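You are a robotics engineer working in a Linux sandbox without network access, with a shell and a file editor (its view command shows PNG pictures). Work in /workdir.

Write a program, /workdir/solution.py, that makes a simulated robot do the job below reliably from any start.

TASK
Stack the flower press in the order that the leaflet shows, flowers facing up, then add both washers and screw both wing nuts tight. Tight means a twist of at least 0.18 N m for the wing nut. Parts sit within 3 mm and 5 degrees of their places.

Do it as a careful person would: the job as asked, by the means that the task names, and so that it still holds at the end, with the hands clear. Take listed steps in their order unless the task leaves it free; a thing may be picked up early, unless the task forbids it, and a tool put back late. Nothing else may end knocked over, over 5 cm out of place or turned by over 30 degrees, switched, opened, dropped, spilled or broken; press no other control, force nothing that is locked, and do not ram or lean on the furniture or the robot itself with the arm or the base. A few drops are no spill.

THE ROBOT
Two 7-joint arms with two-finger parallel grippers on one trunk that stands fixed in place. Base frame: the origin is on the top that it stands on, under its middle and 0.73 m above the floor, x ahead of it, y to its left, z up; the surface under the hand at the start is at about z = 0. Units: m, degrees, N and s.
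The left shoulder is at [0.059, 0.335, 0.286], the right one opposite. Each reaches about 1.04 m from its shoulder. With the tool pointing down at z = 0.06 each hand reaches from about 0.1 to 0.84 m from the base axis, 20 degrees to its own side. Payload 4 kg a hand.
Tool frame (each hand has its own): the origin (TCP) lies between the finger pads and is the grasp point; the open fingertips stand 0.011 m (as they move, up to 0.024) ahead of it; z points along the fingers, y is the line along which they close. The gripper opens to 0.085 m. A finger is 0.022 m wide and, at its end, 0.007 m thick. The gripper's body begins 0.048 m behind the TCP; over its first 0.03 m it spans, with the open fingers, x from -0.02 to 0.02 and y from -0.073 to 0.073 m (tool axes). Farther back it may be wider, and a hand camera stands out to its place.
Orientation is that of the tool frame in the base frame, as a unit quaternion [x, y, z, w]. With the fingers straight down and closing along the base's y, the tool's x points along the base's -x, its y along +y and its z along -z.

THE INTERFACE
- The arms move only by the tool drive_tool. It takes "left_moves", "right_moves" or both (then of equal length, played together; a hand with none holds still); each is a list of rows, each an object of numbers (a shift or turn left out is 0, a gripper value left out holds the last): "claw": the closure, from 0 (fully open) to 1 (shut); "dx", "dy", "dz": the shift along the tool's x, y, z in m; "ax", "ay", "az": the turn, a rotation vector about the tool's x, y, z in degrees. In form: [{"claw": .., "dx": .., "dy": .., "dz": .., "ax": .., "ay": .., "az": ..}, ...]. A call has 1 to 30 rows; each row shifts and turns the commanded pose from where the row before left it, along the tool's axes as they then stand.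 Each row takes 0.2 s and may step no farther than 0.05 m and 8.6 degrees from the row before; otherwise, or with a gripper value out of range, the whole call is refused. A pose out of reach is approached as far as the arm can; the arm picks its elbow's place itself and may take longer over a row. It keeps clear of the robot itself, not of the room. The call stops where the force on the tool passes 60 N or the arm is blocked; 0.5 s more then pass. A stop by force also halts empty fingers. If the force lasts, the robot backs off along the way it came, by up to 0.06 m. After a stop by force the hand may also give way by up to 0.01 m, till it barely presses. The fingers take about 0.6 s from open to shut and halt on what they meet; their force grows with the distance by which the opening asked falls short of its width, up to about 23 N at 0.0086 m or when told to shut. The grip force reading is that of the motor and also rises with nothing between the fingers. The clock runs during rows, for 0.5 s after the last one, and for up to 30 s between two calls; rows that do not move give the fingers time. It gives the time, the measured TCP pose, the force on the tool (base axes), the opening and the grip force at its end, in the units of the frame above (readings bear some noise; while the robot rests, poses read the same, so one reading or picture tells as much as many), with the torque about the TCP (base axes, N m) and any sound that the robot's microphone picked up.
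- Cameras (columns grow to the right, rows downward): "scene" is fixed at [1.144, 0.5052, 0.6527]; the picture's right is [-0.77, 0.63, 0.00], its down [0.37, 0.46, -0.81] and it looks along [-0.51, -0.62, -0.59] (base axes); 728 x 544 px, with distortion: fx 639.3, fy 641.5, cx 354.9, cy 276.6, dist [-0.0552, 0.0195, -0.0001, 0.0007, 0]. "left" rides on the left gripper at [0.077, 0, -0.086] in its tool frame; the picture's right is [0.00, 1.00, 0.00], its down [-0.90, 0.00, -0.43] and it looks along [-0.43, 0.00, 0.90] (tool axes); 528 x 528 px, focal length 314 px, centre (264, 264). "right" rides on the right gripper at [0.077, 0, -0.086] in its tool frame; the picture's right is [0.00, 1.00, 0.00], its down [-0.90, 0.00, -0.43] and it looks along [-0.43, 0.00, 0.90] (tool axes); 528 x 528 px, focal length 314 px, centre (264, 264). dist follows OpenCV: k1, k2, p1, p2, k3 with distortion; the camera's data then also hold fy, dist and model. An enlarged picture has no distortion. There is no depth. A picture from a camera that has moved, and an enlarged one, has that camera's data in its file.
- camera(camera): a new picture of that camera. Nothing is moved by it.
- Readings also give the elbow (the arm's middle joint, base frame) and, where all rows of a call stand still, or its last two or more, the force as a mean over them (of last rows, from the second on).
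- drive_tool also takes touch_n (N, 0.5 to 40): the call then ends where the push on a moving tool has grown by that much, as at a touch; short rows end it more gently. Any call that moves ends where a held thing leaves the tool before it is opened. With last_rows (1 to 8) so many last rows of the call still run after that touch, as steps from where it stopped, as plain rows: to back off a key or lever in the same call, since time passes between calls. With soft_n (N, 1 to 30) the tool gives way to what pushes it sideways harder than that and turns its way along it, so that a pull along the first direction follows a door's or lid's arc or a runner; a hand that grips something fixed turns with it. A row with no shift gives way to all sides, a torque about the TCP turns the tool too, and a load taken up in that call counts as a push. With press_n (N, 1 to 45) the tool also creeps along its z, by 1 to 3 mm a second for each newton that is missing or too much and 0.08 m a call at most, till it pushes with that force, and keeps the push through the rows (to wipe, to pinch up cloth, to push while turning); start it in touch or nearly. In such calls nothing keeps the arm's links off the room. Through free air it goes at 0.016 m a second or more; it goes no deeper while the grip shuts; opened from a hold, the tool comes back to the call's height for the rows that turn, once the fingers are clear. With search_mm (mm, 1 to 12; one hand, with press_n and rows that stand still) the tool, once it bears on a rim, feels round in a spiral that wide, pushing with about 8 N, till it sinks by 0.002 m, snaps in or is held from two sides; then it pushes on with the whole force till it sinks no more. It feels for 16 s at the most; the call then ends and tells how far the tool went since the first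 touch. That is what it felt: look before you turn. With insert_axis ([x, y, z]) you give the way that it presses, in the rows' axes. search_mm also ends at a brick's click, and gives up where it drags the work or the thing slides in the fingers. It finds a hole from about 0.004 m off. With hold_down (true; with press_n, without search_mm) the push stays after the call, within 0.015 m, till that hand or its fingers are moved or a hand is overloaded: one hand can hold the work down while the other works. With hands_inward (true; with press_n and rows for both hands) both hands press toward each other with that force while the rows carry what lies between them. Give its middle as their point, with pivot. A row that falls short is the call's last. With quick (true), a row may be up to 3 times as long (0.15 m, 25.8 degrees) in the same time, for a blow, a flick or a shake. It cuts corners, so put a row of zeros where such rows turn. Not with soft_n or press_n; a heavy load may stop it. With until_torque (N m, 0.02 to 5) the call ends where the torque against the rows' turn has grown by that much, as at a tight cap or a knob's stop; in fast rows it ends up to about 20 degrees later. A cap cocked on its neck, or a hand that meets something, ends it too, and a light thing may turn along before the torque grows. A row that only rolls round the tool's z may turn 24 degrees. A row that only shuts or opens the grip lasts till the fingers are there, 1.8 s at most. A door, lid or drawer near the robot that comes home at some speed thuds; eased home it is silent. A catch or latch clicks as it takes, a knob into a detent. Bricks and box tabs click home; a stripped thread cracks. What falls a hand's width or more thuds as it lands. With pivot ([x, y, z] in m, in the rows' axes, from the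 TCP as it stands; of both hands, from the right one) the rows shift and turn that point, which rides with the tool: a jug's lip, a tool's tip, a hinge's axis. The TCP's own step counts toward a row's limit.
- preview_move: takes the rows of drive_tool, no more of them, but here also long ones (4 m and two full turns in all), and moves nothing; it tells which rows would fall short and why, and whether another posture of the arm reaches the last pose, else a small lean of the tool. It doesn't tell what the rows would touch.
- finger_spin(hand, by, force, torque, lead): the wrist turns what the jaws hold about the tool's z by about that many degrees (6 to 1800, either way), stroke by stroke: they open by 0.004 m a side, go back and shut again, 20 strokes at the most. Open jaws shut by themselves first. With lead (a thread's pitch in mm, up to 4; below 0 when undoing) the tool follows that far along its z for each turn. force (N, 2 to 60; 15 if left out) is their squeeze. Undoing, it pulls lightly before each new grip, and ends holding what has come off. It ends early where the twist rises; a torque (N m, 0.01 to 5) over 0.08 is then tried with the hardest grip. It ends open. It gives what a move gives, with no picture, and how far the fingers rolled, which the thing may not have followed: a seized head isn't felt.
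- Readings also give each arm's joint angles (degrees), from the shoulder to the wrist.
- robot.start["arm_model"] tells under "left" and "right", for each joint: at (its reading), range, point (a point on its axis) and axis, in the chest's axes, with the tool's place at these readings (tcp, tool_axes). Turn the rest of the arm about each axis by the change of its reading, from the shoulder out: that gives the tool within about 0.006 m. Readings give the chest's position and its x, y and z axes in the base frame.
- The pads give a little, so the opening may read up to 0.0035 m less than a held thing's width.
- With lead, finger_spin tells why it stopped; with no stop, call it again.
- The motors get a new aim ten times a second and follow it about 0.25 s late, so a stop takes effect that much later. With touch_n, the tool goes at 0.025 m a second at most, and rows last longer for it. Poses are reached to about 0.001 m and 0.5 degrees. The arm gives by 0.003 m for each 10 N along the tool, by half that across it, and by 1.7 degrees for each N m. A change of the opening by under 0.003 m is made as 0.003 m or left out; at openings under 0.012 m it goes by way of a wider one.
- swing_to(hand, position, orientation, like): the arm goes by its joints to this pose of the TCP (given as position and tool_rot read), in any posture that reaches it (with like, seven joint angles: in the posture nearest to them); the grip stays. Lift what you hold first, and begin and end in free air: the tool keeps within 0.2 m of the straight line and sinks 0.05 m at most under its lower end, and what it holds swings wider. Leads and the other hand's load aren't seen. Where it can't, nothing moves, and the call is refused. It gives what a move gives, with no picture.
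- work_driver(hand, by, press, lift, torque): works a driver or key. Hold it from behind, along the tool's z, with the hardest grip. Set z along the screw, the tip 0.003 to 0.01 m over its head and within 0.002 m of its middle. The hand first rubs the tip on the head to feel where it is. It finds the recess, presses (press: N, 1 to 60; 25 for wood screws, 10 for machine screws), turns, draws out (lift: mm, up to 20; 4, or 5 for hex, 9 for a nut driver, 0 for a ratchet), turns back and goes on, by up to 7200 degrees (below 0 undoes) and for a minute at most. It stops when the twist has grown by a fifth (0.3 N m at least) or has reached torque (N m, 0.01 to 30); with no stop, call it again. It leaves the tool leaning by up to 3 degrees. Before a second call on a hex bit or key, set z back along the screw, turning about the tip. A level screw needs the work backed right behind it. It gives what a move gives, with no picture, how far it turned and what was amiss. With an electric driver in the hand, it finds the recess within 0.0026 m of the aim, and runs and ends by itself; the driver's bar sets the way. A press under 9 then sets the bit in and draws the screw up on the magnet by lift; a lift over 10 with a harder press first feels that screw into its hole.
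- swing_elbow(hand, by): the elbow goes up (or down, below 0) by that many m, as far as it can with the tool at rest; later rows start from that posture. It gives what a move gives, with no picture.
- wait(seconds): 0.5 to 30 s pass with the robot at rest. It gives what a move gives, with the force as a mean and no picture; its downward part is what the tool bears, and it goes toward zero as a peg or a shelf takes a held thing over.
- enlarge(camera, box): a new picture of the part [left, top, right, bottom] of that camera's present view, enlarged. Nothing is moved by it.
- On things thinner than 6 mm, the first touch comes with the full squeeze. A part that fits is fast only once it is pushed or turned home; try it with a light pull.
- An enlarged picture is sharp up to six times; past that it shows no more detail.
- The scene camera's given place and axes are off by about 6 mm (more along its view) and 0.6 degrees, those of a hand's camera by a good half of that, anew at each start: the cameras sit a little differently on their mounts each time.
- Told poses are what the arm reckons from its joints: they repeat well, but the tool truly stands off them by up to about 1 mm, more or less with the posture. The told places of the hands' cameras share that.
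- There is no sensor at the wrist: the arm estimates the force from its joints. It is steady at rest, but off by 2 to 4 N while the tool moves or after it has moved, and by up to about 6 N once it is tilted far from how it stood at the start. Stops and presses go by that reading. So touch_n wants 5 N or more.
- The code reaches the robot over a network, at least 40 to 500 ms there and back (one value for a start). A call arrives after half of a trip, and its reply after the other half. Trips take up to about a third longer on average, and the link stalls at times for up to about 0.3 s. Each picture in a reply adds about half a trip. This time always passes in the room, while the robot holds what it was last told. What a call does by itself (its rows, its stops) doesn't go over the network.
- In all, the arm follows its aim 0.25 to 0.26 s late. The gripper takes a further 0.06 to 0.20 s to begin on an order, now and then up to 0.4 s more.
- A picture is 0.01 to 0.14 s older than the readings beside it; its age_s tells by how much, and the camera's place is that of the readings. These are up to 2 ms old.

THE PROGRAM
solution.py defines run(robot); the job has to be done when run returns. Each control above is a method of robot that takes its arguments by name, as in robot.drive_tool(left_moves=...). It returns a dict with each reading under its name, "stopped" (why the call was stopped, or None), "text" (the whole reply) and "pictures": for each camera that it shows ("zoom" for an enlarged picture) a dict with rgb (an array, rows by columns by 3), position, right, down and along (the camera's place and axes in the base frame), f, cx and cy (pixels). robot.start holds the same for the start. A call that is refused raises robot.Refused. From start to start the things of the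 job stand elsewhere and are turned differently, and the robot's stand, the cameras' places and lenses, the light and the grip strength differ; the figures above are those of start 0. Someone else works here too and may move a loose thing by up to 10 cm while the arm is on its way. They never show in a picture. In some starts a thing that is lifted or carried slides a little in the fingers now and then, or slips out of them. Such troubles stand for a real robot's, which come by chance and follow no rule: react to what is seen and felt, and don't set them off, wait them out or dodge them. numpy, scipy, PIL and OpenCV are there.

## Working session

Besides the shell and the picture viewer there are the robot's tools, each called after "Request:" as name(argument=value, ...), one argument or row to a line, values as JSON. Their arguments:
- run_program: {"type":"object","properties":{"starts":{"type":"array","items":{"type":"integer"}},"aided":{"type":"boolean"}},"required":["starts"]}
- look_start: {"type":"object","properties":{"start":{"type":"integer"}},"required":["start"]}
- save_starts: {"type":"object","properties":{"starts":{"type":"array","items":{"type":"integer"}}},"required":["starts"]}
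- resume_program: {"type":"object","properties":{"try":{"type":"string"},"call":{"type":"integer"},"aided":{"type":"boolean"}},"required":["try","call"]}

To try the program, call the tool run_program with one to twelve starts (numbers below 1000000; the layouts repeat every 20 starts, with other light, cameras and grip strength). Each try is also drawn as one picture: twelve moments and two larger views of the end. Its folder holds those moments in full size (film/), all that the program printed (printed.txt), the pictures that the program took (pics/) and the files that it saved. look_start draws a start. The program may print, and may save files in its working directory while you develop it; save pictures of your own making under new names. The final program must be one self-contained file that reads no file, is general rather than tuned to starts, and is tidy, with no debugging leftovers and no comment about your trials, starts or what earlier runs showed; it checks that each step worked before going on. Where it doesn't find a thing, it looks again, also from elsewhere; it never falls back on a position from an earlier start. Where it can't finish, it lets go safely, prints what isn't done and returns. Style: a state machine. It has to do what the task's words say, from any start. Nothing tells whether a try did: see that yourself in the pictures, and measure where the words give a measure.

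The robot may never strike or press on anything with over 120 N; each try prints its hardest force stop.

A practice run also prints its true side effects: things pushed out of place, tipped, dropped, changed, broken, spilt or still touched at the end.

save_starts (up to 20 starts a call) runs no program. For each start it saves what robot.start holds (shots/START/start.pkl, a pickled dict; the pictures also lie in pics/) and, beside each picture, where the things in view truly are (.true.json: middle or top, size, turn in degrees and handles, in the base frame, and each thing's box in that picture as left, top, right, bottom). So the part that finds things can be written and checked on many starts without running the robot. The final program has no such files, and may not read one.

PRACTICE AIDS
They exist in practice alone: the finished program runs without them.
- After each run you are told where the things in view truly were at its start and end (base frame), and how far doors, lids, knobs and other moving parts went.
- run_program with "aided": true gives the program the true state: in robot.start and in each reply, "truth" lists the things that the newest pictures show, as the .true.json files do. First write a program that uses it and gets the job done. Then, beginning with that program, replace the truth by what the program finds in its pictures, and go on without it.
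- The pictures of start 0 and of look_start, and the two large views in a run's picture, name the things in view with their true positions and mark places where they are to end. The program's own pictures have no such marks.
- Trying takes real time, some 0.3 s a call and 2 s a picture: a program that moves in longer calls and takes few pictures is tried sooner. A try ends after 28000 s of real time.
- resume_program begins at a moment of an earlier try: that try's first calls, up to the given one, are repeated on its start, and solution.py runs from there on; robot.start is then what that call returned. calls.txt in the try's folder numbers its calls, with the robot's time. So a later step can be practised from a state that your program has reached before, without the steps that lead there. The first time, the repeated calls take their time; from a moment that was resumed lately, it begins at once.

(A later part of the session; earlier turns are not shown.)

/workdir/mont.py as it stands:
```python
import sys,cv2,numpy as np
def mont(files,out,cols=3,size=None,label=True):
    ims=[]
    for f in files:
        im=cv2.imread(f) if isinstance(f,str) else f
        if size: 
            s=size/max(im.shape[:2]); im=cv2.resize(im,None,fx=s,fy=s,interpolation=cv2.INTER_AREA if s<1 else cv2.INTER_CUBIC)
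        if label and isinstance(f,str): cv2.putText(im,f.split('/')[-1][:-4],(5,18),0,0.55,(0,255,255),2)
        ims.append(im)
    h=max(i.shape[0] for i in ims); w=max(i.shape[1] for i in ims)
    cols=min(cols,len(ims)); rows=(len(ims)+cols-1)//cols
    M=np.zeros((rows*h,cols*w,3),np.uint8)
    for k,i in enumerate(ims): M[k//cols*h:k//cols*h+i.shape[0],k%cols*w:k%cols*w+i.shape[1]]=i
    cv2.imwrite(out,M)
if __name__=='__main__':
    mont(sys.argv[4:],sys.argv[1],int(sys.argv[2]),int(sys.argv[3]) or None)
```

Request:
run_program(
  starts=[1,8,10],
  aided=true,
)

```text
start 1: the program crashed; ended at 508 s after 359 calls; force stops 0; side effects: none; picture: runs/009_start1/film.png
truly, at the start (base frame, m): press base middle [0.548, 0.053, 0.041], turned 135.0 degrees; cardboard spacer middle [0.829, -0.048, 0.017], turned 133.0 degrees; fern blotter middle [0.387, 0.274, 0.016], turned 136.0 degrees; cardboard spacer middle [0.327, 0.214, 0.017], turned 134.0 degrees; poppy blotter middle [0.769, -0.108, 0.016], turned 133.0 degrees; cardboard spacer middle [0.709, -0.168, 0.017], turned 136.0 degrees; marigold blotter middle [0.267, 0.154, 0.016], turned 134.0 degrees; cardboard spacer middle [0.447, 0.334, 0.017], turned 133.0 degrees; lavender blotter middle [0.649, -0.228, 0.016], turned 136.0 degrees; cardboard spacer middle [0.638, 0.143, 0.017], turned 134.0 degrees; press lid middle [0.46, -0.015, 0.021], turned 134.0 degrees; washer middle [0.686, 0.0, 0.016], turned 135.0 degrees; washer middle [0.495, 0.191, 0.016], turned 135.0 degrees; wing nut middle [0.579, -0.119, 0.015], turned 120.0 degrees; wing nut middle [0.432, 0.098, 0.015], turned 96.0 degrees; flower press leaflet middle [0.314, -0.117, 0.133], turned 133.0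 degrees
truly, at the end (base frame, m): press base middle [0.548, 0.053, 0.041], turned 135.0 degrees; cardboard spacer middle [0.548, 0.053, 0.049], turned 135.0 degrees; fern blotter middle [0.548, 0.053, 0.027], turned 135.0 degrees; cardboard spacer middle [0.549, 0.053, 0.024], turned 135.0 degrees; poppy blotter middle [0.548, 0.053, 0.033], turned 135.0 degrees; cardboard spacer middle [0.547, 0.053, 0.03], turned 135.0 degrees; marigold blotter middle [0.548, 0.053, 0.04], turned 135.0 degrees; cardboard spacer middle [0.547, 0.053, 0.043], turned 135.0 degrees; lavender blotter middle [0.548, 0.053, 0.046], turned 135.0 degrees; cardboard spacer middle [0.548, 0.053, 0.037], turned 135.0 degrees; press lid middle [0.548, 0.054, 0.057], turned 135.0 degrees; washer middle [0.501, 0.1, 0.064], turned 142.0 degrees; washer middle [0.595, 0.006, 0.064], turned 135.0 degrees; wing nut middle [0.643, -0.126, 0.015], turned 74.0 degrees; wing nut middle [0.432, 0.096, 0.015], turned 96.0 degrees; blue project board middle [0.548, 0.053, 0.008], turned 135.0 degrees
T [0.23, 0.15, -0.07] w 0.0361 0.1 sw 15 q [-64.  20. -33.  74.  11.  90. -17.] 
   washer [-0.307  0.153  0.   ] 1.163
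   close_in 0.0 [ 2.093  1.853 -1.265] [ 0.205 -0.089]
   close_in 0.0 [ 1.093 -0.247 -0.165] [ 0.205 -0.089]
   close_in 0.0 [ 0.293  0.453 -0.265] [ 0.205 -0.089]
gripped l t 469.4 p [0.4945 0.1905 0.0357] [-134.2    0.1] err [-2.7 -1.9  1.6] F [1.8, 1.6, -0.4] T [-0.18, 0.43, 0.09] w 0.0179 22.2 sw 31 q [ -8.  49. -41. 103.  45.  45.  78.] 
STATE thread_washer call 331
   in hand [0.227 0.694 0.945] [ 0.322  0.032 -0.   ] 1.0 [-0.082  0.416  0.   ]
   close_in 0.008 [ 3.208  1.537 -2.244] [ 0.512 -0.272]
   close_in 0.004 [0.508 0.737 0.256] [ 0.    -0.272]
   close_in 0.0 [-0.092  0.437 -0.444] [-0.    0.39]
entered l t 479.8 p [0.5944 0.0061 0.0892] [-134.2   -0.3] err [-2.7 -2.2  1. ] F [1.5, 0.2, 0.6] T [0.06, 0.42, 0.12] w 0.0179 23.3 sw 38 q [ 14.  61. -42.  60.  38.  72.  82.] 
   entered [ 0.523 -0.     0.727] [-0.129 -0.605  0.   ] 0.867
   washer laid [ 0.047 -0.656 -8.4  ] 0.926
STATE take_nut call 345
   nut [ 0.579 -0.121  0.015] 119.992 89.882 0.309 0.981
   close_in 0.0 [-0.074 -0.234 -0.456] [-0.157  0.21 ]
touched r t 498.4 p [ 0.5864 -0.1174  0.0307] [30.2 -8.2] err [0. 0. 0.] F [0.2, -0.7, -0.7] T [0.13, 0.14, -0.12] w 0.046 0.1 sw 40 q [  4.  65. -44.  66.  41.  72. -17.] stopped in row 1 (right hand): the force on the tool changed by as much as was asked; the 
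   vs grip [-0.226 -0.466 -1.544]
backed r t 499.4 p [ 0.5869 -0.1167  0.0331] [29.6 -7.7] err [ 0.3  0.2 -0.1] F [0.8, -0.9, -0.4] T [-0.15, 0.05, -0.1] w 0.046 0.1 sw 40 q [  4.  64. -44.  67.  41.  72. -18.] 
gripped r t 500.7 p [ 0.5891 -0.1176  0.038 ] [29.6 -7.5] err [ 2.5 -0.7  4.8] F [0.7, -5.2, 6.0] T [0.33, -0.06, -0.13] w 0.0129 22.9 sw 40 q [  4.  64. -44.  67.  41.  72. -18.] 
STATE stand_nut call 355
   in hand [-2.113 -0.878  1.369] [ 2.734 -3.781  0.84 ] 0.0
   stand at [ 0.654 -0.053  0.038 90.    58.   ] 28.259
Traceback (most recent call last):
  File "solution.py", line 1479, in run
    state=state()
  File "solution.py", line 1341, in stand_nut
    arm.travel(hover)
    ~~~~~~~~~~^^^^^^^
  File "solution.py", line 866, in travel
    raise Setback(f"the {self.side} arm fell short")
<run_path>.Setback: the right arm fell short

start 8: the program crashed; ended at 357 s after 268 calls; force stops 0; side effects: none; picture: runs/009_start8/film.png
truly, at the start (base frame, m): press base middle [0.522, 0.017, 0.041], turned 145.0 degrees; cardboard spacer middle [0.829, -0.048, 0.017], turned 133.0 degrees; fern blotter middle [0.387, 0.274, 0.016], turned 136.0 degrees; cardboard spacer middle [0.327, 0.214, 0.017], turned 134.0 degrees; poppy blotter middle [0.769, -0.108, 0.016], turned 133.0 degrees; cardboard spacer middle [0.709, -0.168, 0.017], turned 136.0 degrees; marigold blotter middle [0.267, 0.154, 0.016], turned 134.0 degrees; cardboard spacer middle [0.447, 0.334, 0.017], turned 133.0 degrees; lavender blotter middle [0.649, -0.228, 0.016], turned 136.0 degrees; cardboard spacer middle [0.638, 0.143, 0.017], turned 134.0 degrees; press lid middle [0.458, -0.037, 0.021], turned 135.0 degrees; washer middle [0.686, 0.0, 0.016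], turned 135.0 degrees; washer middle [0.495, 0.191, 0.016], turned 135.0 degrees; wing nut middle [0.576, -0.096, 0.015], turned -87.0 degrees; wing nut middle [0.554, 0.136, 0.015], turned -158.0 degrees; flower press leaflet middle [0.354, -0.141, 0.133], turned 135.0 degrees
truly, at the end (base frame, m): press base middle [0.521, 0.016, 0.041], turned 145.0 degrees; cardboard spacer middle [0.521, 0.015, 0.049], turned 145.0 degrees; fern blotter middle [0.521, 0.016, 0.027], turned 145.0 degrees; cardboard spacer middle [0.521, 0.016, 0.024], turned 145.0 degrees; poppy blotter middle [0.522, 0.017, 0.033], turned 145.0 degrees; cardboard spacer middle [0.521, 0.016, 0.03], turned 145.0 degrees; marigold blotter middle [0.522, 0.015, 0.04], turned 145.0 degrees; cardboard spacer middle [0.522, 0.016, 0.043], turned 145.0 degrees; lavender blotter middle [0.521, 0.015, 0.046], turned 145.0 degrees; cardboard spacer middle [0.522, 0.016, 0.037], turned 145.0 degrees; press lid middle [0.458, -0.037, 0.021], turned 135.0 degrees; washer middle [0.686, 0.0, 0.016], turned 135.0 degrees; washer middle [0.495, 0.191, 0.016], turned 135.0 degrees; wing nut middle [0.576, -0.098, 0.015], turned -87.0 degrees; wing nut middle [0.552, 0.135, 0.015], turned -158.0 degrees; blue project board middle [0.548, 0.053, 0.008], turned 135.0 degrees
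843] [144.8   0.1] err [ 0.1 -0.9 -0.2] F [0.3, -1.0, 1.0] T [0.09, 0.01, 0.08] w 0.0547 24.8 sw 64 q [  8.  69. -72.  73.  64.  80.  69.] 
   entered [-0.026 -0.189  0.096] [ 1.813 -0.216  0.032] 1.0
down r t 296.8 p [0.5213 0.0157 0.0655] [144.8   0.2] err [-0.3 -0.9 -0.6] F [1.0, -0.4, 0.1] T [0.05, -0.06, 0.14] w 0.0547 24.7 sw 64 q [  8.  70. -70.  74.  65.  78.  69.] 
   laid [0.374 0.862 0.501] [0.278 0.169 0.199] 0.944
STATE take_plate call 231
   take spacer left [  0.821  -0.04    0.032 313.     36.   ]
   plate [-1.571  0.292 -0.344] 0.297 0.9
gripped l t 314.6 p [ 0.8193 -0.0393  0.0316] [-46.5  35.9] err [-0.2  0.  -0. ] F [-0.3, 0.3, -0.2] T [-0.15, -0.15, 0.11] w 0.0547 25.4 sw 48 q [  7.  78. -48.  45.  44.  36.  10.] 
STATE lay_aside call 239
aside l t 321.6 p [ 0.7001 -0.1591  0.0313] [-43.1  36.1] err [0.  0.2 1.4] F [-0.8, -0.2, 3.2] T [-0.14, -0.01, 0.34] w 0.0547 25.4 sw 29 q [ 23.  68. -30.  64.  53.  23. -28.] 
STATE take_plate call 245
   take spacer right [  0.709  -0.167   0.03  136.638   0.   ]
   plate [ 0.209 -0.239  0.169] 0.11 1.0
gripped r t 340.2 p [ 0.7086 -0.168   0.0306] [136.8  -0.1] err [-0.3 -0.5  0.3] F [1.3, -0.4, -0.5] T [-0.03, 0.18, -0.03] w 0.0547 24.5 sw 64 q [ -4.  78. -66.  48.  64.  81.  98.] 
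STATE thread_plate call 253
   press [-0.422 -0.452] 0.144
   in hand [ 0.791  0.027 -0.593] [ 2.931 -0.281  0.163] 0.905
   close_in 0.01 [0.071 0.483 0.129] [ 0.077 -0.08 ]
   close_in 0.004 [-0.029  0.283  0.329] [-0.032 -0.154]
   close_in 0.0 [-0.429  0.083 -0.371] [0.077 0.173]
entered r t 351.6 p [0.5214 0.0156 0.0853] [144.7  -0.4] err [ 0.1 -0.6 -0.1] F [2.0, -0.4, -0.8] T [0.08, 0.23, -0.01] w 0.0547 24.0 sw 60 q [  9.  67. -68.  74.  61.  78.  70.] 
   entered [0.06  0.196 0.157] [-1.389 -0.161 -0.099] 0.932
down r t 353.3 p [0.5217 0.0153 0.0688] [144.7  -0.4] err [ 0.4 -0.3  0.2] F [1.6, -0.2, -0.2] T [0.0, 0.13, -0.07] w 0.0547 24.7 sw 60 q [  9.  68. -67.  75.  62.  76.  69.] 
   laid [-0.755  0.147 -0.555] [ 0.015 -0.127  0.015] 0.875
STATE take_plate call 268
Traceback (most recent call last):
  File "solution.py", line 1479, in run
    state=state()
  File "solution.py", line 1098, in take_plate
    raise Setback(f"the {kind} is out of reach")
<run_path>.Setback: the lid is out of reach

start 10: the program crashed; ended at 167 s after 149 calls; force stops 0; side effects: press card is still touched; picture: runs/009_start10/film.png
truly, at the start (base frame, m): press base middle [0.506, -0.02, 0.041], turned -62.0 degrees; cardboard spacer middle [0.758, -0.118, 0.017], turned 133.0 degrees; fern blotter middle [0.316, 0.203, 0.016], turned 136.0 degrees; cardboard spacer middle [0.256, 0.143, 0.017], turned 134.0 degrees; poppy blotter middle [0.698, -0.179, 0.016], turned 133.0 degrees; cardboard spacer middle [0.638, -0.239, 0.017], turned 136.0 degrees; marigold blotter middle [0.196, 0.083, 0.016], turned 134.0 degrees; cardboard spacer middle [0.377, 0.263, 0.017], turned 133.0 degrees; lavender blotter middle [0.578, -0.299, 0.016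], turned 136.0 degrees; cardboard spacer middle [0.567, 0.072, 0.017], turned 134.0 degrees; press lid middle [0.387, -0.108, 0.021], turned 135.0 degrees; washer middle [0.615, -0.071, 0.016], turned 135.0 degrees; washer middle [0.424, 0.12, 0.016], turned 135.0 degrees; wing nut middle [0.426, -0.065, 0.015], turned -165.0 degrees; wing nut middle [0.29, 0.019, 0.015], turned 84.0 degrees; flower press leaflet middle [0.298, -0.237, 0.133], turned 135.0 degrees
truly, at the end (base frame, m): press base middle [0.506, -0.02, 0.041], turned -63.0 degrees; cardboard spacer middle [0.758, -0.118, 0.017], turned 133.0 degrees; fern blotter middle [0.506, -0.021, 0.027], turned 117.0 degrees; cardboard spacer middle [0.506, -0.019, 0.031], turned 118.0 degrees; poppy blotter middle [0.506, -0.019, 0.034], turned 118.0 degrees; cardboard spacer middle [0.638, -0.239, 0.017], turned 137.0 degrees; marigold blotter middle [0.196, 0.083, 0.016], turned 134.0 degrees; cardboard spacer middle [0.424, -0.012, 0.153], turned 118.0 degrees; lavender blotter middle [0.578, -0.299, 0.016], turned 137.0 degrees; cardboard spacer middle [0.506, -0.02, 0.024], turned 118.0 degrees; press lid middle [0.387, -0.108, 0.021], turned 135.0 degrees; washer middle [0.615, -0.071, 0.016], turned 135.0 degrees; washer middle [0.424, 0.12, 0.016], turned 135.0 degrees; wing nut middle [0.424, -0.065, 0.015], turned -165.0 degrees; wing nut middle [0.29, 0.021, 0.015], turned 84.0 degrees; blue project board middle [0.477, -0.018, 0.008], turned 135.0 degrees
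95] [-0.102 -0.123  0.053] 1.0
down r t 117.0 p [ 0.5062 -0.0188  0.0486] [117.7   0.1] err [ 0.   0.3 -0.5] F [1.8, -2.0, 1.7] T [0.26, 0.33, -0.05] w 0.0549 27.8 sw 35 q [ 12.  56. -42.  83.  41.  57.  53.] 
   laid [ 0.592 -0.422  0.161] [0.019 0.146 0.131] 0.917
STATE take_plate call 110
   take poppy right [  0.696  -0.177   0.031 313.     10.   ]
   plate [-0.028  0.846  0.238] 0.219 1.0
gripped r t 129.2 p [ 0.6952 -0.1757  0.0307] [-47.   10.1] err [-0.4 -0.  -0.7] F [-0.7, -2.5, 3.2] T [0.4, 0.07, 0.16] w 0.0549 27.6 sw 1 q [ 18.  59.   1.  62.  10.  55. -70.] 
STATE thread_plate call 117
   press [-0.124 -0.17 ] -0.084
   in hand [-0.393  0.149 -0.239] [ 0.312  0.17  -0.104] 1.0
   close_in 0.01 [-0.953 -0.36   1.102] [-0.108  0.024]
   close_in 0.004 [ 0.647 -0.06  -0.098] [-0.1   -0.035]
   close_in 0.0 [0.047 0.64  0.102] [-0.002 -0.03 ]
   close_in 0.0 [-0.153  0.34  -0.298] [-0.114 -0.073]
entered r t 139.4 p [ 0.5042 -0.0157  0.0851] [-62.4  10.1] err [ 0.6 -0.1 -0.5] F [0.2, -1.5, 1.2] T [0.1, -0.02, -0.07] w 0.0549 27.5 sw -2 q [  43.   46.    4.   81.    9.   56. -108.] 
   entered [-0.031  0.05   0.081] [-0.295 -0.12   0.013] 1.0
down r t 141.5 p [ 0.5039 -0.0157  0.0539] [-62.4  10.1] err [ 0.1  0.1 -0.5] F [-0.7, -2.2, 2.5] T [0.34, -0.08, 0.06] w 0.0549 27.7 sw -2 q [  43.   49.    4.   82.    8.   52. -108.] 
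   laid [ 0.064 -0.084  0.644] [ 0.226 -0.315  0.209] 0.917
STATE take_plate call 133
swung r t 152.8 p [ 0.3792 -0.6233  0.3698] [-110.2   -0. ] err [-0.3 -0.2 -0.2] F [0.6, -0.3, 1.5] T [0.08, 0.09, -0.05] w 0.07 0.0 sw 14 q [-64.  20. -32.  74.  10.  89. -77.] 
   take spacer left [  0.379   0.261   0.031 313.    -10.   ]
   plate [ 0.069 -0.342 -0.071] -0.237 1.0
gripped l t 160.5 p [0.3791 0.2599 0.0313] [-47.3 -10. ] err [-0.3 -0.3 -0.1] F [-1.1, -0.6, 2.2] T [-0.12, -0.25, 0.04] w 0.0549 27.6 sw 13 q [  3.  38. -19. 120.  29.  36.   3.] 
STATE thread_plate call 142
Traceback (most recent call last):
  File "solution.py", line 1479, in run
    state=state()
  File "solution.py", line 1152, in thread_plate
    self.sight_bolts(arm, view)
    ~~~~~~~~~~~~~~~~^^^^^^^^^^^
  File "solution.py", line 1022, in sight_bolts
    raise Setback("the bolts are not in sight")
<run_path>.Setback: the bolts are not in sight
```

```bash
cd /workdir; ls -la --time-style=full-iso runs/009_start*/calls.txt | cut -c24-; ls runs/009_start1/fit*.jpg | tail -6; ls runs/009_start1/pics/*.png | tail -8; ls runs/009_start10/pics/*.png | tail -6; python3 mont.py v/a.png 4 440 $(ls runs/009_start1/fit*.jpg | tail -4) $(ls runs/009_start10/pics/*.png | tail -8)
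```

```text
t 7649 1970-01-01 00:00:00.000000000 +0000 runs/009_start1/calls.txt
t 3003 1970-01-01 00:00:00.000000000 +0000 runs/009_start10/calls.txt
t 5647 1970-01-01 00:00:00.000000000 +0000 runs/009_start8/calls.txt
runs/009_start1/fit042.jpg
runs/009_start1/fit043.jpg
runs/009_start1/fit044.jpg
runs/009_start1/fit045.jpg
runs/009_start1/fit046.jpg
runs/009_start1/fit047.jpg
runs/009_start1/pics/383_zoom.png
runs/009_start1/pics/385_zoom.png
runs/009_start1/pics/388_left.png
runs/009_start1/pics/389_zoom.png
runs/009_start1/pics/394_right.png
runs/009_start1/pics/395_zoom.png
runs/009_start1/pics/402_right.png
runs/009_start1/pics/403_zoom.png
runs/009_start10/pics/159_left.png
runs/009_start10/pics/167_left.png
runs/009_start10/pics/168_zoom.png
runs/009_start10/pics/169_zoom.png
runs/009_start10/pics/170_zoom.png
runs/009_start10/pics/171_zoom.png
```

View /workdir/v/a.png

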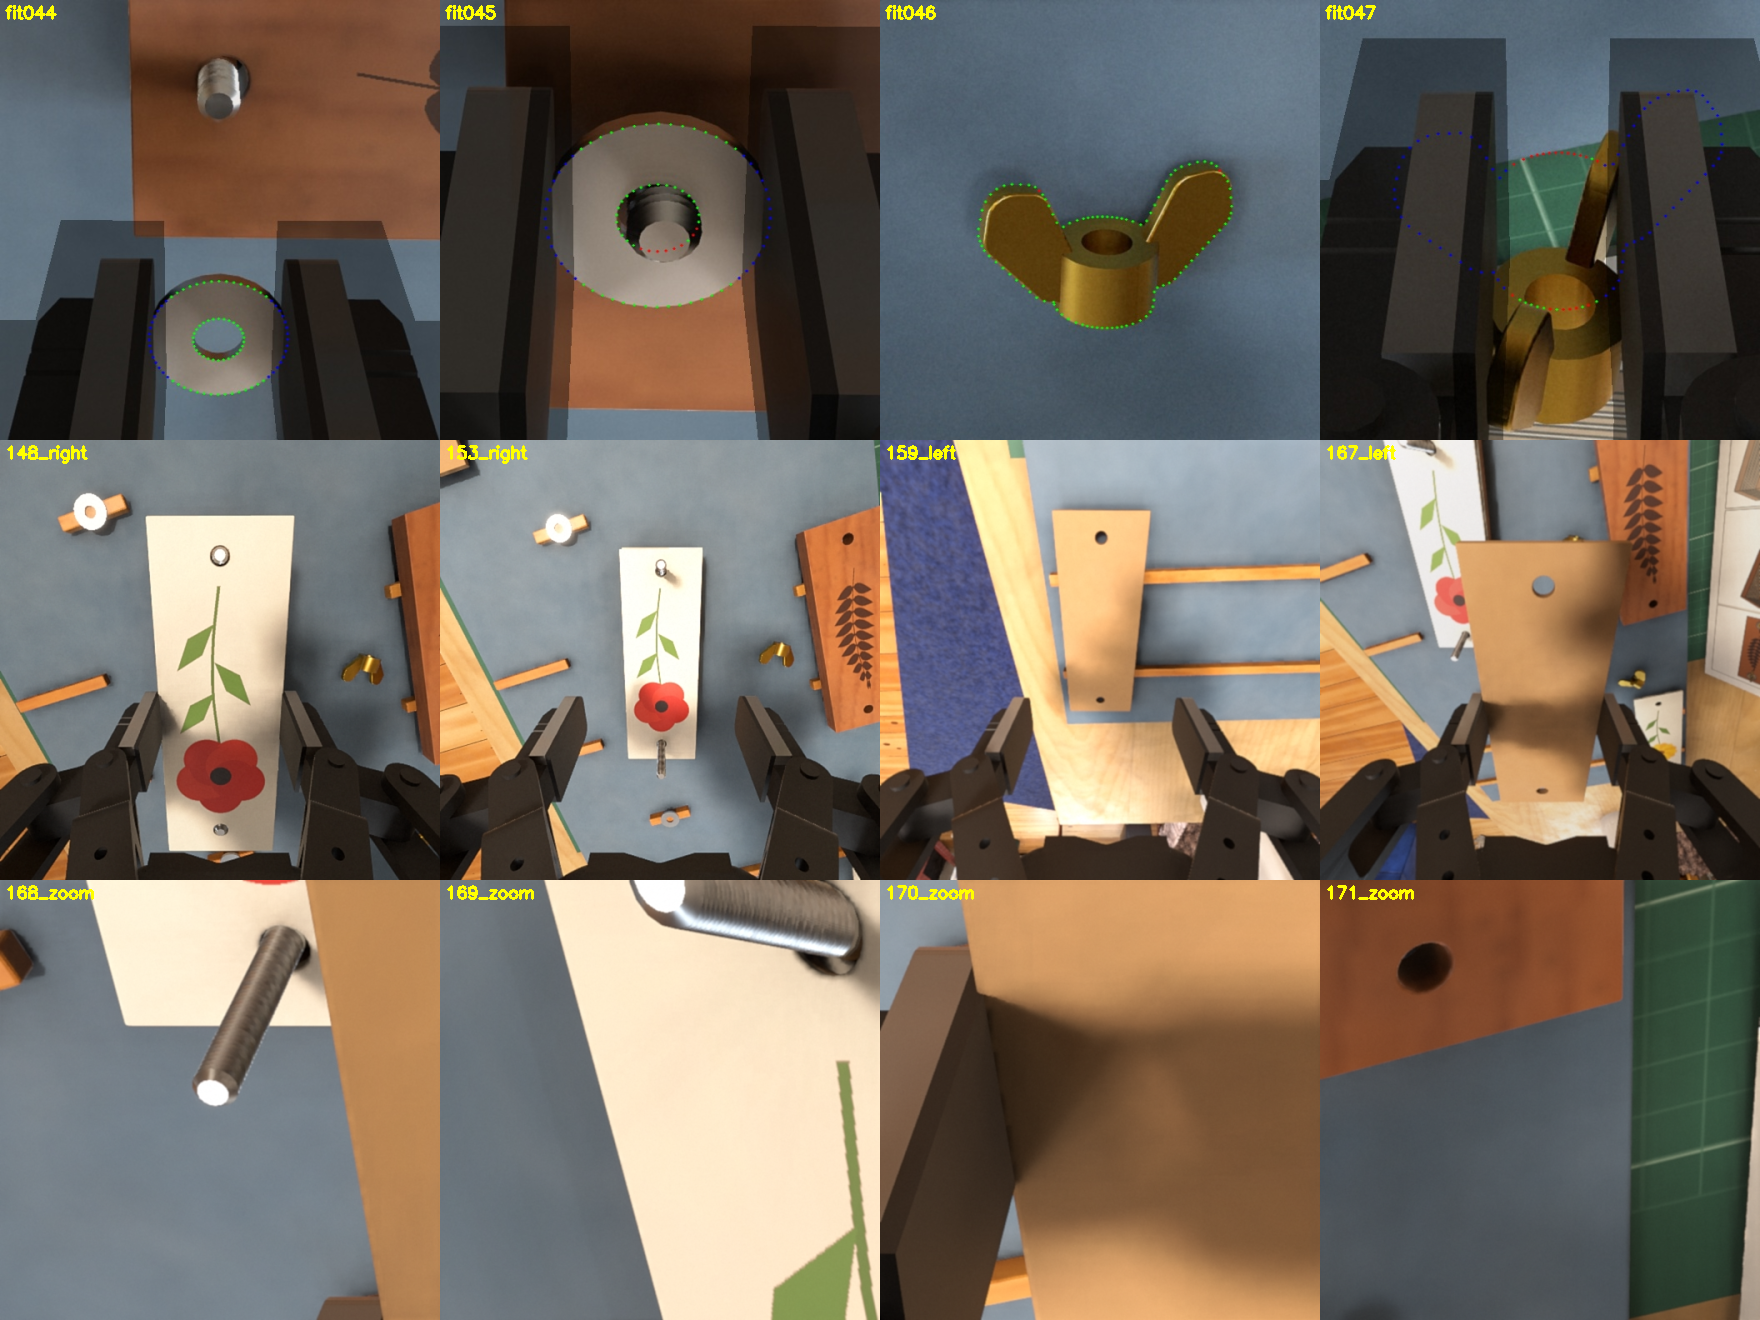

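```bash
cd /workdir && wc -l dev/*.py && cat dev/p1_geometry.py
```

```text
   39 dev/base.py
   58 dev/dbg.py
   25 dev/e1.py
   33 dev/e2.py
   35 dev/e3.py
   15 dev/e4.py
   20 dev/geo.py
   42 dev/lib.py
  118 dev/p1_geometry.py
  321 dev/p2_vision.py
  179 dev/p3_parts.py
  312 dev/p4_arm.py
  477 dev/p5_job.py
 1674 total
"""Assemble a flower press with a two-armed robot.

The leaflet gives the order of the sheets. Each sheet, the lid and the washers are
threaded onto the two bolts of the base; each wing nut is stood up, set on its bolt
and turned until it is tight. The file holds, in this order: geometry, vision, the
arms, and the state machine that does the job.
"""
import itertools
from dataclasses import dataclass

import cv2
import numpy as np
from scipy.optimize import least_squares, linear_sum_assignment
from scipy.spatial.transform import Rotation

# Sizes of the kit (m).
PLATE_SIZE = (0.160, 0.055)
HOLE_X = 0.066
HOLE_RADIUS = 0.0038
FLOWERS = ("fern", "poppy", "marigold", "lavender")
THICKNESS = {"base": 0.014, "lid": 0.012, "spacer": 0.004, **dict.fromkeys(FLOWERS, 0.0025)}
BOARD_SIZE = (0.76, 0.33)
BOARD_Z = 0.008
RAIL_Z = 0.015
BOLT_TOP_Z = 0.074
BOLT_RADIUS = 0.003
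BOLT_FLAT_RADIUS = 0.002
BOLT_CHAMFER = 0.0012
WASHER_RADIUS = 0.009
WASHER_BORE = 0.0033
WASHER_THICKNESS = 0.0016
HUB_RADIUS = 0.0067
HUB_HEIGHT = 0.009
WING_OUTLINE = 0.001 * np.array([(6.7, 1.5), (9.2, 2.2), (16.5, 10.5), (16.9, 12.0), (16.2, 16.0),
                                 (14.9, 17.9), (13.0, 18.6), (9.7, 18.0), (8.6, 16.8), (5.2, 9.0)])
LEAFLET_SIZE = (0.420, 0.3035)
LEAFLET_SLOPE = np.radians(60.0)
LEAFLET_CELL = (0.081, 0.0863)

UP = np.array([0.0, 0.0, 1.0])


class Setback(Exception):
    """A step did not work out; the state machine decides how to go on."""


# ---------------------------------------------------------------- geometry

def unit(v):
    return v / np.maximum(np.linalg.norm(v, axis=-1, keepdims=True), 1e-12)


def wrap(angle, period=360.0):
    return (angle + period / 2) % period - period / 2


def heading(angle):
    """Level unit vector at an angle (degrees) from the base's x."""
    a = np.radians(angle)
    return np.stack([np.cos(a), np.sin(a), np.zeros_like(a)], axis=-1)


def bearing(v):
    return float(np.degrees(np.arctan2(v[1], v[0])))


def at_height(point, z):
    return np.array([point[0], point[1], z])


def gap(a, b):
    """Level distance between two points."""
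    return float(np.hypot(a[0] - b[0], a[1] - b[1]))


def rigid(rotation, origin):
    frame = np.eye(4)
    frame[:3, :3], frame[:3, 3] = rotation, origin
    return frame


def level_frame(origin, yaw):
    return rigid(Rotation.from_euler("z", yaw, degrees=True).as_matrix(), origin)


def nudge(step):
    """Frame for a small shift (m) and rotation vector (radians)."""
    return rigid(cv2.Rodrigues(np.array(step[3:6], float))[0], step[:3])


def apply(frame, points):
    return np.asarray(points) @ frame[:3, :3].T + frame[:3, 3]


def invert(frame):
    return rigid(frame[:3, :3].T, -frame[:3, :3].T @ frame[:3, 3])


def tilt_of(frame):
    return float(np.degrees(np.arccos(np.clip(frame[2, 2], -1, 1))))


def box_corners(xs, ys, zs):
    return np.array(list(itertools.product(xs, ys, zs)))


def ring(radius, count, z=0.0):
    """Points on a circle about the z axis, and their outward normals."""
    normals = heading(np.arange(count) * 360.0 / count)
    return normals * radius + z * UP, normals


def fingertip_reach(opening):
    """How far the fingertips stand ahead of the TCP; they swing forward as they close."""
    return float(np.interp(opening, [0.0, 0.017, 0.034, 0.055, 0.07, 0.085],
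                           [0.0240, 0.0238, 0.0227, 0.0196, 0.0160, 0.0110]))
```

```bash
cd /workdir && cat dev/p2_vision.py
```

```text
# ---------------------------------------------------------------- vision

class View:
    """A picture with the camera that took it. `mount` corrects the camera's told place."""

    def __init__(self, picture, mount=None):
        axes = np.column_stack([picture["right"], picture["down"], picture["along"]])
        self.told = rigid(Rotation.from_matrix(axes).as_matrix(), picture["position"])
        self.mount = np.eye(4) if mount is None else mount
        self.focal = np.array([picture["f"], picture.get("fy", picture["f"])], float)
        self.centre = np.array([picture["cx"], picture["cy"]], float)
        self.dist = picture.get("dist")
        self.rgb = cv2.GaussianBlur(np.asarray(picture["rgb"], np.float32), (0, 0), 0.7)
        self.size = np.array(self.rgb.shape[1::-1])
        self.clear = np.ones(self.rgb.shape[:2], np.float32)
        self.tool = None

    @property
    def frame(self):
        return self.told @ self.mount

    def project(self, points):
        local = apply(invert(self.frame), points)
        flat = local[..., :2] / np.maximum(local[..., 2:], 1e-3)
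        if self.dist is not None:
            r2 = np.minimum((flat ** 2).sum(-1, keepdims=True), 1.0)
            flat = flat * (1 + self.dist[0] * r2 + self.dist[1] * r2 ** 2)
        return flat * self.focal + self.centre

    def pixels_per_metre(self, point):
        return self.focal[0] / max(apply(invert(self.frame), point)[2], 0.02)

    def hide(self, corners):
        """Leave out of all searches what lies behind the convex body with these corners."""
        outline = np.clip(self.project(corners), -2e4, 2e4).astype(np.int32)
        cv2.fillConvexPoly(self.clear, cv2.convexHull(outline), 0.0)

    def sample(self, pixels):
        """Colours at a 2-D array of pixel places, and whether each place is in clear view."""
        places = np.clip(pixels - 0.5, -1e4, 1e4).astype(np.float32)
        colours = cv2.remap(self.rgb, places, None, cv2.INTER_LINEAR, borderMode=cv2.BORDER_REPLICATE)
        return colours, cv2.remap(self.clear, places, None, cv2.INTER_LINEAR) > 0.99

    def sees(self, points):
        return self.sample(self.project(np.atleast_2d(points))[None])[1][0]


class Patch:
    """A picture redrawn to scale on a rectangle in the xy plane of a frame."""

    def __init__(self, view, frame, size, pitch):
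        self.frame, self.pitch = frame, pitch
        counts = [int(round(s / pitch / 2)) for s in size]
        self.x, self.y = np.meshgrid(*[np.arange(-n, n + 1) * pitch for n in counts])
        self.points = apply(frame, np.stack([self.x, self.y, 0 * self.x], -1))
        self.rgb, self.seen = view.sample(view.project(self.points))

    def colour(self, where=True):
        chosen = self.seen & where
        return np.median(self.rgb[chosen], axis=0) if chosen.any() else np.zeros(3)


def log_colour(rgb):
    return np.log(rgb + 12.0)


def warmth(rgb):
    """Higher on paper, card and wood than on the blue board."""
    return log_colour(rgb) @ np.float32([1.0, 0.0, -0.6])


def blueness(rgb):
    return log_colour(rgb) @ np.float32([0.0, -1.0, 1.0])


def shifted(image, dx, dy):
    """The image as seen from a place dx, dy pixels farther on."""
    return cv2.warpAffine(image, np.float32([[1, 0, -dx], [0, 1, -dy]]), image.shape[1::-1])


def best_peaks(score, floor, spacing, most):
    """Rows and columns of the highest separate peaks of a score map."""
    score = score.copy()
    for _ in range(most):
        row, column = np.unravel_index(np.argmax(score), score.shape)
        if score[row, column] < floor:
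            return
        yield row, column
        cv2.circle(score, (int(column), int(row)), int(spacing), -1e9, -1)


def find_rectangles(patch, feature, size, contrast, floor, most):
    """Rectangles inside which the feature is higher: (score, centre, yaw), best first."""
    rows, columns = patch.seen.shape
    side = int(np.hypot(rows, columns)) + 2
    length, width = size[0] / patch.pitch, size[1] / patch.pitch
    layers = np.dstack([feature(patch.rgb), patch.seen]).astype(np.float32)
    best = np.full((rows, columns), -1.0, np.float32)
    best_angle = np.zeros((rows, columns))
    for angle in np.arange(0.0, 180.0, 2.0):
        turn = cv2.getRotationMatrix2D(((columns - 1) / 2, (rows - 1) / 2), angle, 1.0)
        turn[:, 2] += (side - columns) / 2, (side - rows) / 2
        turned = cv2.warpAffine(layers, turn, (side, side))
        sides = []
        for dx, dy, span, offset in ((0, 1, (int(length), 1), width / 2), (1, 0, (1, int(width)), length / 2)):
            ahead, behind = shifted(turned, 2 * dx, 2 * dy), shifted(turned, -2 * dx, -2 * dy)
            rise = (ahead[..., 0] - behind[..., 0]) * (ahead[..., 1] * behind[..., 1] > 0.99)
            rise = cv2.blur(np.clip(rise / contrast, -1, 1), span)
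            sides += [shifted(rise, -offset * dx, -offset * dy), -shifted(rise, offset * dx, offset * dy)]
        score = 0.3 * (sides[0] + sides[1]) + 0.2 * (sides[2] + sides[3])
        score = cv2.warpAffine(score, turn, (columns, rows), flags=cv2.INTER_LINEAR | cv2.WARP_INVERSE_MAP)
        best_angle[score > best] = angle
        best = np.maximum(best, score)
    yaw = bearing(patch.frame[:3, 0])
    return [(float(best[peak]), patch.points[peak], yaw + best_angle[peak])
            for peak in best_peaks(best, floor, width / 3, most)]


def match_edges(view, points, normals, reach, feature=None):
    """Look along each outline normal for the edge.

    With a feature, the edge is its steepest outward fall; without, the innermost strong
    change of colour. Gives the edge pixels, the normals in the picture and which were found.
    """
    pixels = view.project(points)
    tangents = unit(view.project(points + 1e-4 * normals[1]) - pixels)
    across = tangents[:, ::-1] * [1, -1]
    outward = view.project(points + 1e-4 * normals[0]) - pixels
    across *= np.where((across * outward).sum(-1, keepdims=True) < 0, -1, 1)
    scale = view.pixels_per_metre(points.mean(0))
    span = int(max(reach * scale, 2.0) * 2) + 2
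    steps = np.arange(-span, span + 1) / 2
    line = pixels[:, None] + steps[None, :, None] * across[:, None]
    looks = [view.sample(line + side * tangents[:, None]) for side in (-1.5, 0.0, 1.5)]
    colours = np.mean([look[0] for look in looks], axis=0)
    if feature is None:
        strength = np.linalg.norm(colours[:, 2:] - colours[:, :-2], axis=-1) / (colours.mean((1, 2))[:, None] + 20)
    else:
        values = feature(colours)
        strength = values[:, :-2] - values[:, 2:]
    inner = strength[:, 1:-1]
    crest = (inner >= strength[:, :-2]) & (inner > strength[:, 2:]) & (inner > 0.035)
    crest &= inner >= (0.45 if feature is None else 0.999) * (inner * crest).max(1, keepdims=True)
    index = crest.argmax(1) + 1
    before, here, after = (strength[np.arange(len(points)), index + k] for k in (-1, 0, 1))
    offset = steps[index + 1] + 0.25 * (after - before) / np.maximum(2 * here - before - after, 1e-6)
    seen = looks[1][1].all(1)
    return pixels + offset[:, None] * across, across, crest.any(1) & seen, seen


def fit_outline(views, outline, frame, spread, reaches, feature=None):
    """Move a frame until the outline that rides on it lies on the edges in the pictures.

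    `outline` is (points, outward normals, tangents) in the frame; `spread` says how far the
    frame may be off along and about its own axes. Gives the frame and, for each outline
    point, 1 where an edge bears it out, 0 where none does and NaN where it is out of sight.
    """
    points, directions = outline[0], np.array(outline[1:])
    spread, step = np.asarray(spread, float), np.zeros(6)

    def misses(scaled, matches):
        placed = apply(frame @ nudge(scaled * spread), points)
        return [((view.project(placed) - edge) * across).sum(-1)
                for view, (edge, across, _, _) in zip(views, matches)]

    for reach in reaches:
        now = frame @ nudge(step * spread)
        matches = [match_edges(view, apply(now, points), directions @ now[:3, :3].T, reach, feature)
                   for view in views]
        slack = [max(0.5, reach * view.pixels_per_metre(now[:3, 3]) / 5) for view in views]

        def residuals(scaled):
            parts = [(miss / s)[match[2]] for miss, s, match in zip(misses(scaled, matches), slack, matches)]
            errors = np.concatenate(parts)
            return np.concatenate([np.sign(errors) * np.sqrt(np.log1p(errors ** 2)), scaled])

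        step = least_squares(residuals, step, diff_step=None, max_nfev=15).x
    borne = [match[2] & (np.abs(miss) < 2.5 * s) for miss, s, match in zip(misses(step, matches), slack, matches)]
    seen = np.any([match[3] for match in matches], axis=0)
    return frame @ nudge(step * spread), np.where(seen, np.any(borne, axis=0), np.nan)


def rectangle_outline(size, hole_places=()):
    """Edge of a rectangle about the origin, and the rims of the holes in it."""
    x, y = size[0] / 2, size[1] / 2
    pairs = [((t * x, s * y, 0), (0, s, 0)) for s in (1, -1) for t in np.linspace(-0.96, 0.96, 36)]
    pairs += [((s * x, t * y, 0), (s, 0, 0)) for s in (1, -1) for t in np.linspace(-0.9, 0.9, 16)]
    pairs += [(p + (place, 0, 0), -n) for place in hole_places for p, n in zip(*ring(HOLE_RADIUS, 20))]
    points, normals = np.array(pairs, float).transpose(1, 0, 2)
    return points, normals, np.cross(UP, normals)


def plate_outline(holes):
    return rectangle_outline(PLATE_SIZE, (HOLE_X, -HOLE_X) if holes else ())


def share(support):
    """Share of the outline in sight that edges bear out; 0 if too little is in sight."""
    return float(np.nanmean(support)) if np.isfinite(support).mean() > 0.35 else 0.0


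def flower_tints(rgb, paper):
    """Masks of the pixels that have each flower's colour, given the colour of the paper."""
    red, green, blue = np.moveaxis(log_colour(rgb) - log_colour(paper), -1, 0)
    return {"fern": (green - red > 0.07) & (green - blue > 0.15),
            "poppy": (red - green > 0.45) & (np.abs(green - blue) < 0.5 * (red - green)),
            "marigold": (green - blue > 0.45) & (red > green) & (red - green < 0.45 * (green - blue)),
            "lavender": (blue - green > 0.18) & (red > green)}


@dataclass
class Plate:
    """A plate-shaped part. Its frame lies in the top face, x toward the head of its print."""
    kind: str
    frame: np.ndarray
    support: float = 1.0

    @property
    def centre(self):
        return self.frame[:3, 3]

    @property
    def yaw(self):
        return bearing(self.frame[:3, 0])

    def overlaps(self, other, margin=0.0):
        boxes = [(tuple(p.centre[:2] * 1000), tuple(np.add(PLATE_SIZE, margin) * 1000), p.yaw) for p in (self, other)]
        return cv2.rotatedRectangleIntersection(*boxes)[0] != cv2.INTERSECT_NONE


def name_plate(view, frame, board_colour):
    """Tell from its colours which part lies in the frame: (kind, +1 or -1 for the head's end)."""
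    patch = Patch(view, frame, (0.150, 0.047), 0.001)
    middle = patch.seen & (np.abs(patch.x) < 0.056)
    if middle.sum() < 1500:
        return None, 1
    ground = patch.colour((np.abs(patch.y) > 0.019) | (np.abs(patch.x) > 0.056))
    red, green, blue = log_colour(ground) - log_colour(board_colour)
    if red - blue < 0.18 or red < 0.1:
        return None, 1
    if red - blue < 0.72:
        tints = {kind: mask & middle for kind, mask in flower_tints(patch.rgb, ground).items()}
        kind = max(FLOWERS, key=lambda k: tints[k].sum() * (0.3 if k == "fern" else 1.0))
        if tints[kind].sum() < 150:
            return None, 1
        print_mask = tints[kind]
    else:
        light = warmth(patch.rgb)
        border = np.maximum(light[2:6].mean(0), light[-6:-2].mean(0))
        print_mask = middle & (np.abs(patch.y) < 0.016) & (light < np.minimum(light[2:6].mean(0), light[-6:-2].mean(0)) - 0.25)
        reddish = (red - green) > 0.52
        kind = "spacer" if not reddish else "lid" if print_mask.sum() > 0.07 * middle.sum() else "base"
        if kind != "lid":
            return kind, 1
    lead = patch.x[print_mask].mean()
    return kind, (1 if (lead > 0) != (kind in ("fern", "lid")) else -1)


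def find_plates(view, frame, size, board_colour, pitch=0.0015):
    """All plates that lie about level in a region of the picture."""
    patch = Patch(view, frame, size, pitch)
    plates = []
    for score, centre, yaw in find_rectangles(patch, warmth, PLATE_SIZE, 0.3, 0.55, 14):
        kind, end = name_plate(view, level_frame(centre, yaw), board_colour)
        if kind:
            plates.append(Plate(kind, level_frame(centre, yaw + 90 * (1 - end)), score))
    return plates


def find_board(view, centre=(0.5, -0.05), size=(1.1, 1.3)):
    """Frame of the blue board, x along it and y toward the robot, and its colour."""
    patch = Patch(view, level_frame((*centre, BOARD_Z), 0.0), size, 0.005)
    found = find_rectangles(patch, blueness, BOARD_SIZE, 0.12, 0.4, 1)
    if not found:
        raise Setback("the board is not in sight")
    _, middle, yaw = found[0]
    return level_frame(middle, yaw if heading(yaw + 90) @ middle < 0 else yaw + 180)


def board_colour_in(view, board):
    patch = Patch(view, board, np.subtract(BOARD_SIZE, 0.04), 0.004)
    if patch.seen.sum() < 50:
        raise Setback("the board is not in sight")
    tone = warmth(patch.rgb) - 0.4 * log_colour(patch.rgb).mean(-1)
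    return patch.colour(tone < np.percentile(tone[patch.seen], 35))




def whiteness(rgb):
    return log_colour(rgb).min(-1)


def leaflet_sheet(leaflet):
    """Frame in the middle of the printed sheet, from the frame at the middle of its foot."""
    return leaflet @ nudge([0, 0, 0, LEAFLET_SLOPE, 0, 0]) @ level_frame((0, LEAFLET_SIZE[1] / 2, 0), 0.0)


def fit_leaflet(view, leaflet, spread, reaches):
    sheet = leaflet_sheet(np.eye(4))
    points, normals, tangents = rectangle_outline(LEAFLET_SIZE)
    outline = apply(sheet, points), normals @ sheet[:3, :3].T, tangents @ sheet[:3, :3].T
    frame, support = fit_outline([view], outline, leaflet, spread, reaches, whiteness)
    return frame, share(support)


def find_leaflet(view, board):
    """Frame of the leaflet, which stands along the edge of the board that is nearer to the robot."""
    fits = []
    for distance in (0.01, 0.05):
        foot = board @ level_frame((0, BOARD_SIZE[1] / 2 + distance, -BOARD_Z), 0.0)
        patch = Patch(view, leaflet_sheet(foot), (0.9, 0.45), 0.004)
        for _, centre, _ in find_rectangles(patch, whiteness, LEAFLET_SIZE, 0.25, 0.25, 1):
            eye = view.frame[:3, 3]
            centre = eye + (centre - eye) * (eye[2] - patch.frame[2, 3]) / (eye[2] - centre[2])
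            guess = rigid(foot[:3, :3], foot[:3, 3] + centre - patch.frame[:3, 3])
            fits.append(fit_leaflet(view, guess, (0.04, 0.04, 0.01, 0.01, 0.01, 0.08), (0.03, 0.02, 0.01, 0.005)))
    frame, support = max(fits, key=lambda fit: fit[1], default=(None, 0.0))
    if support < 0.6:
        raise Setback("the leaflet is not in sight")
    return frame
```

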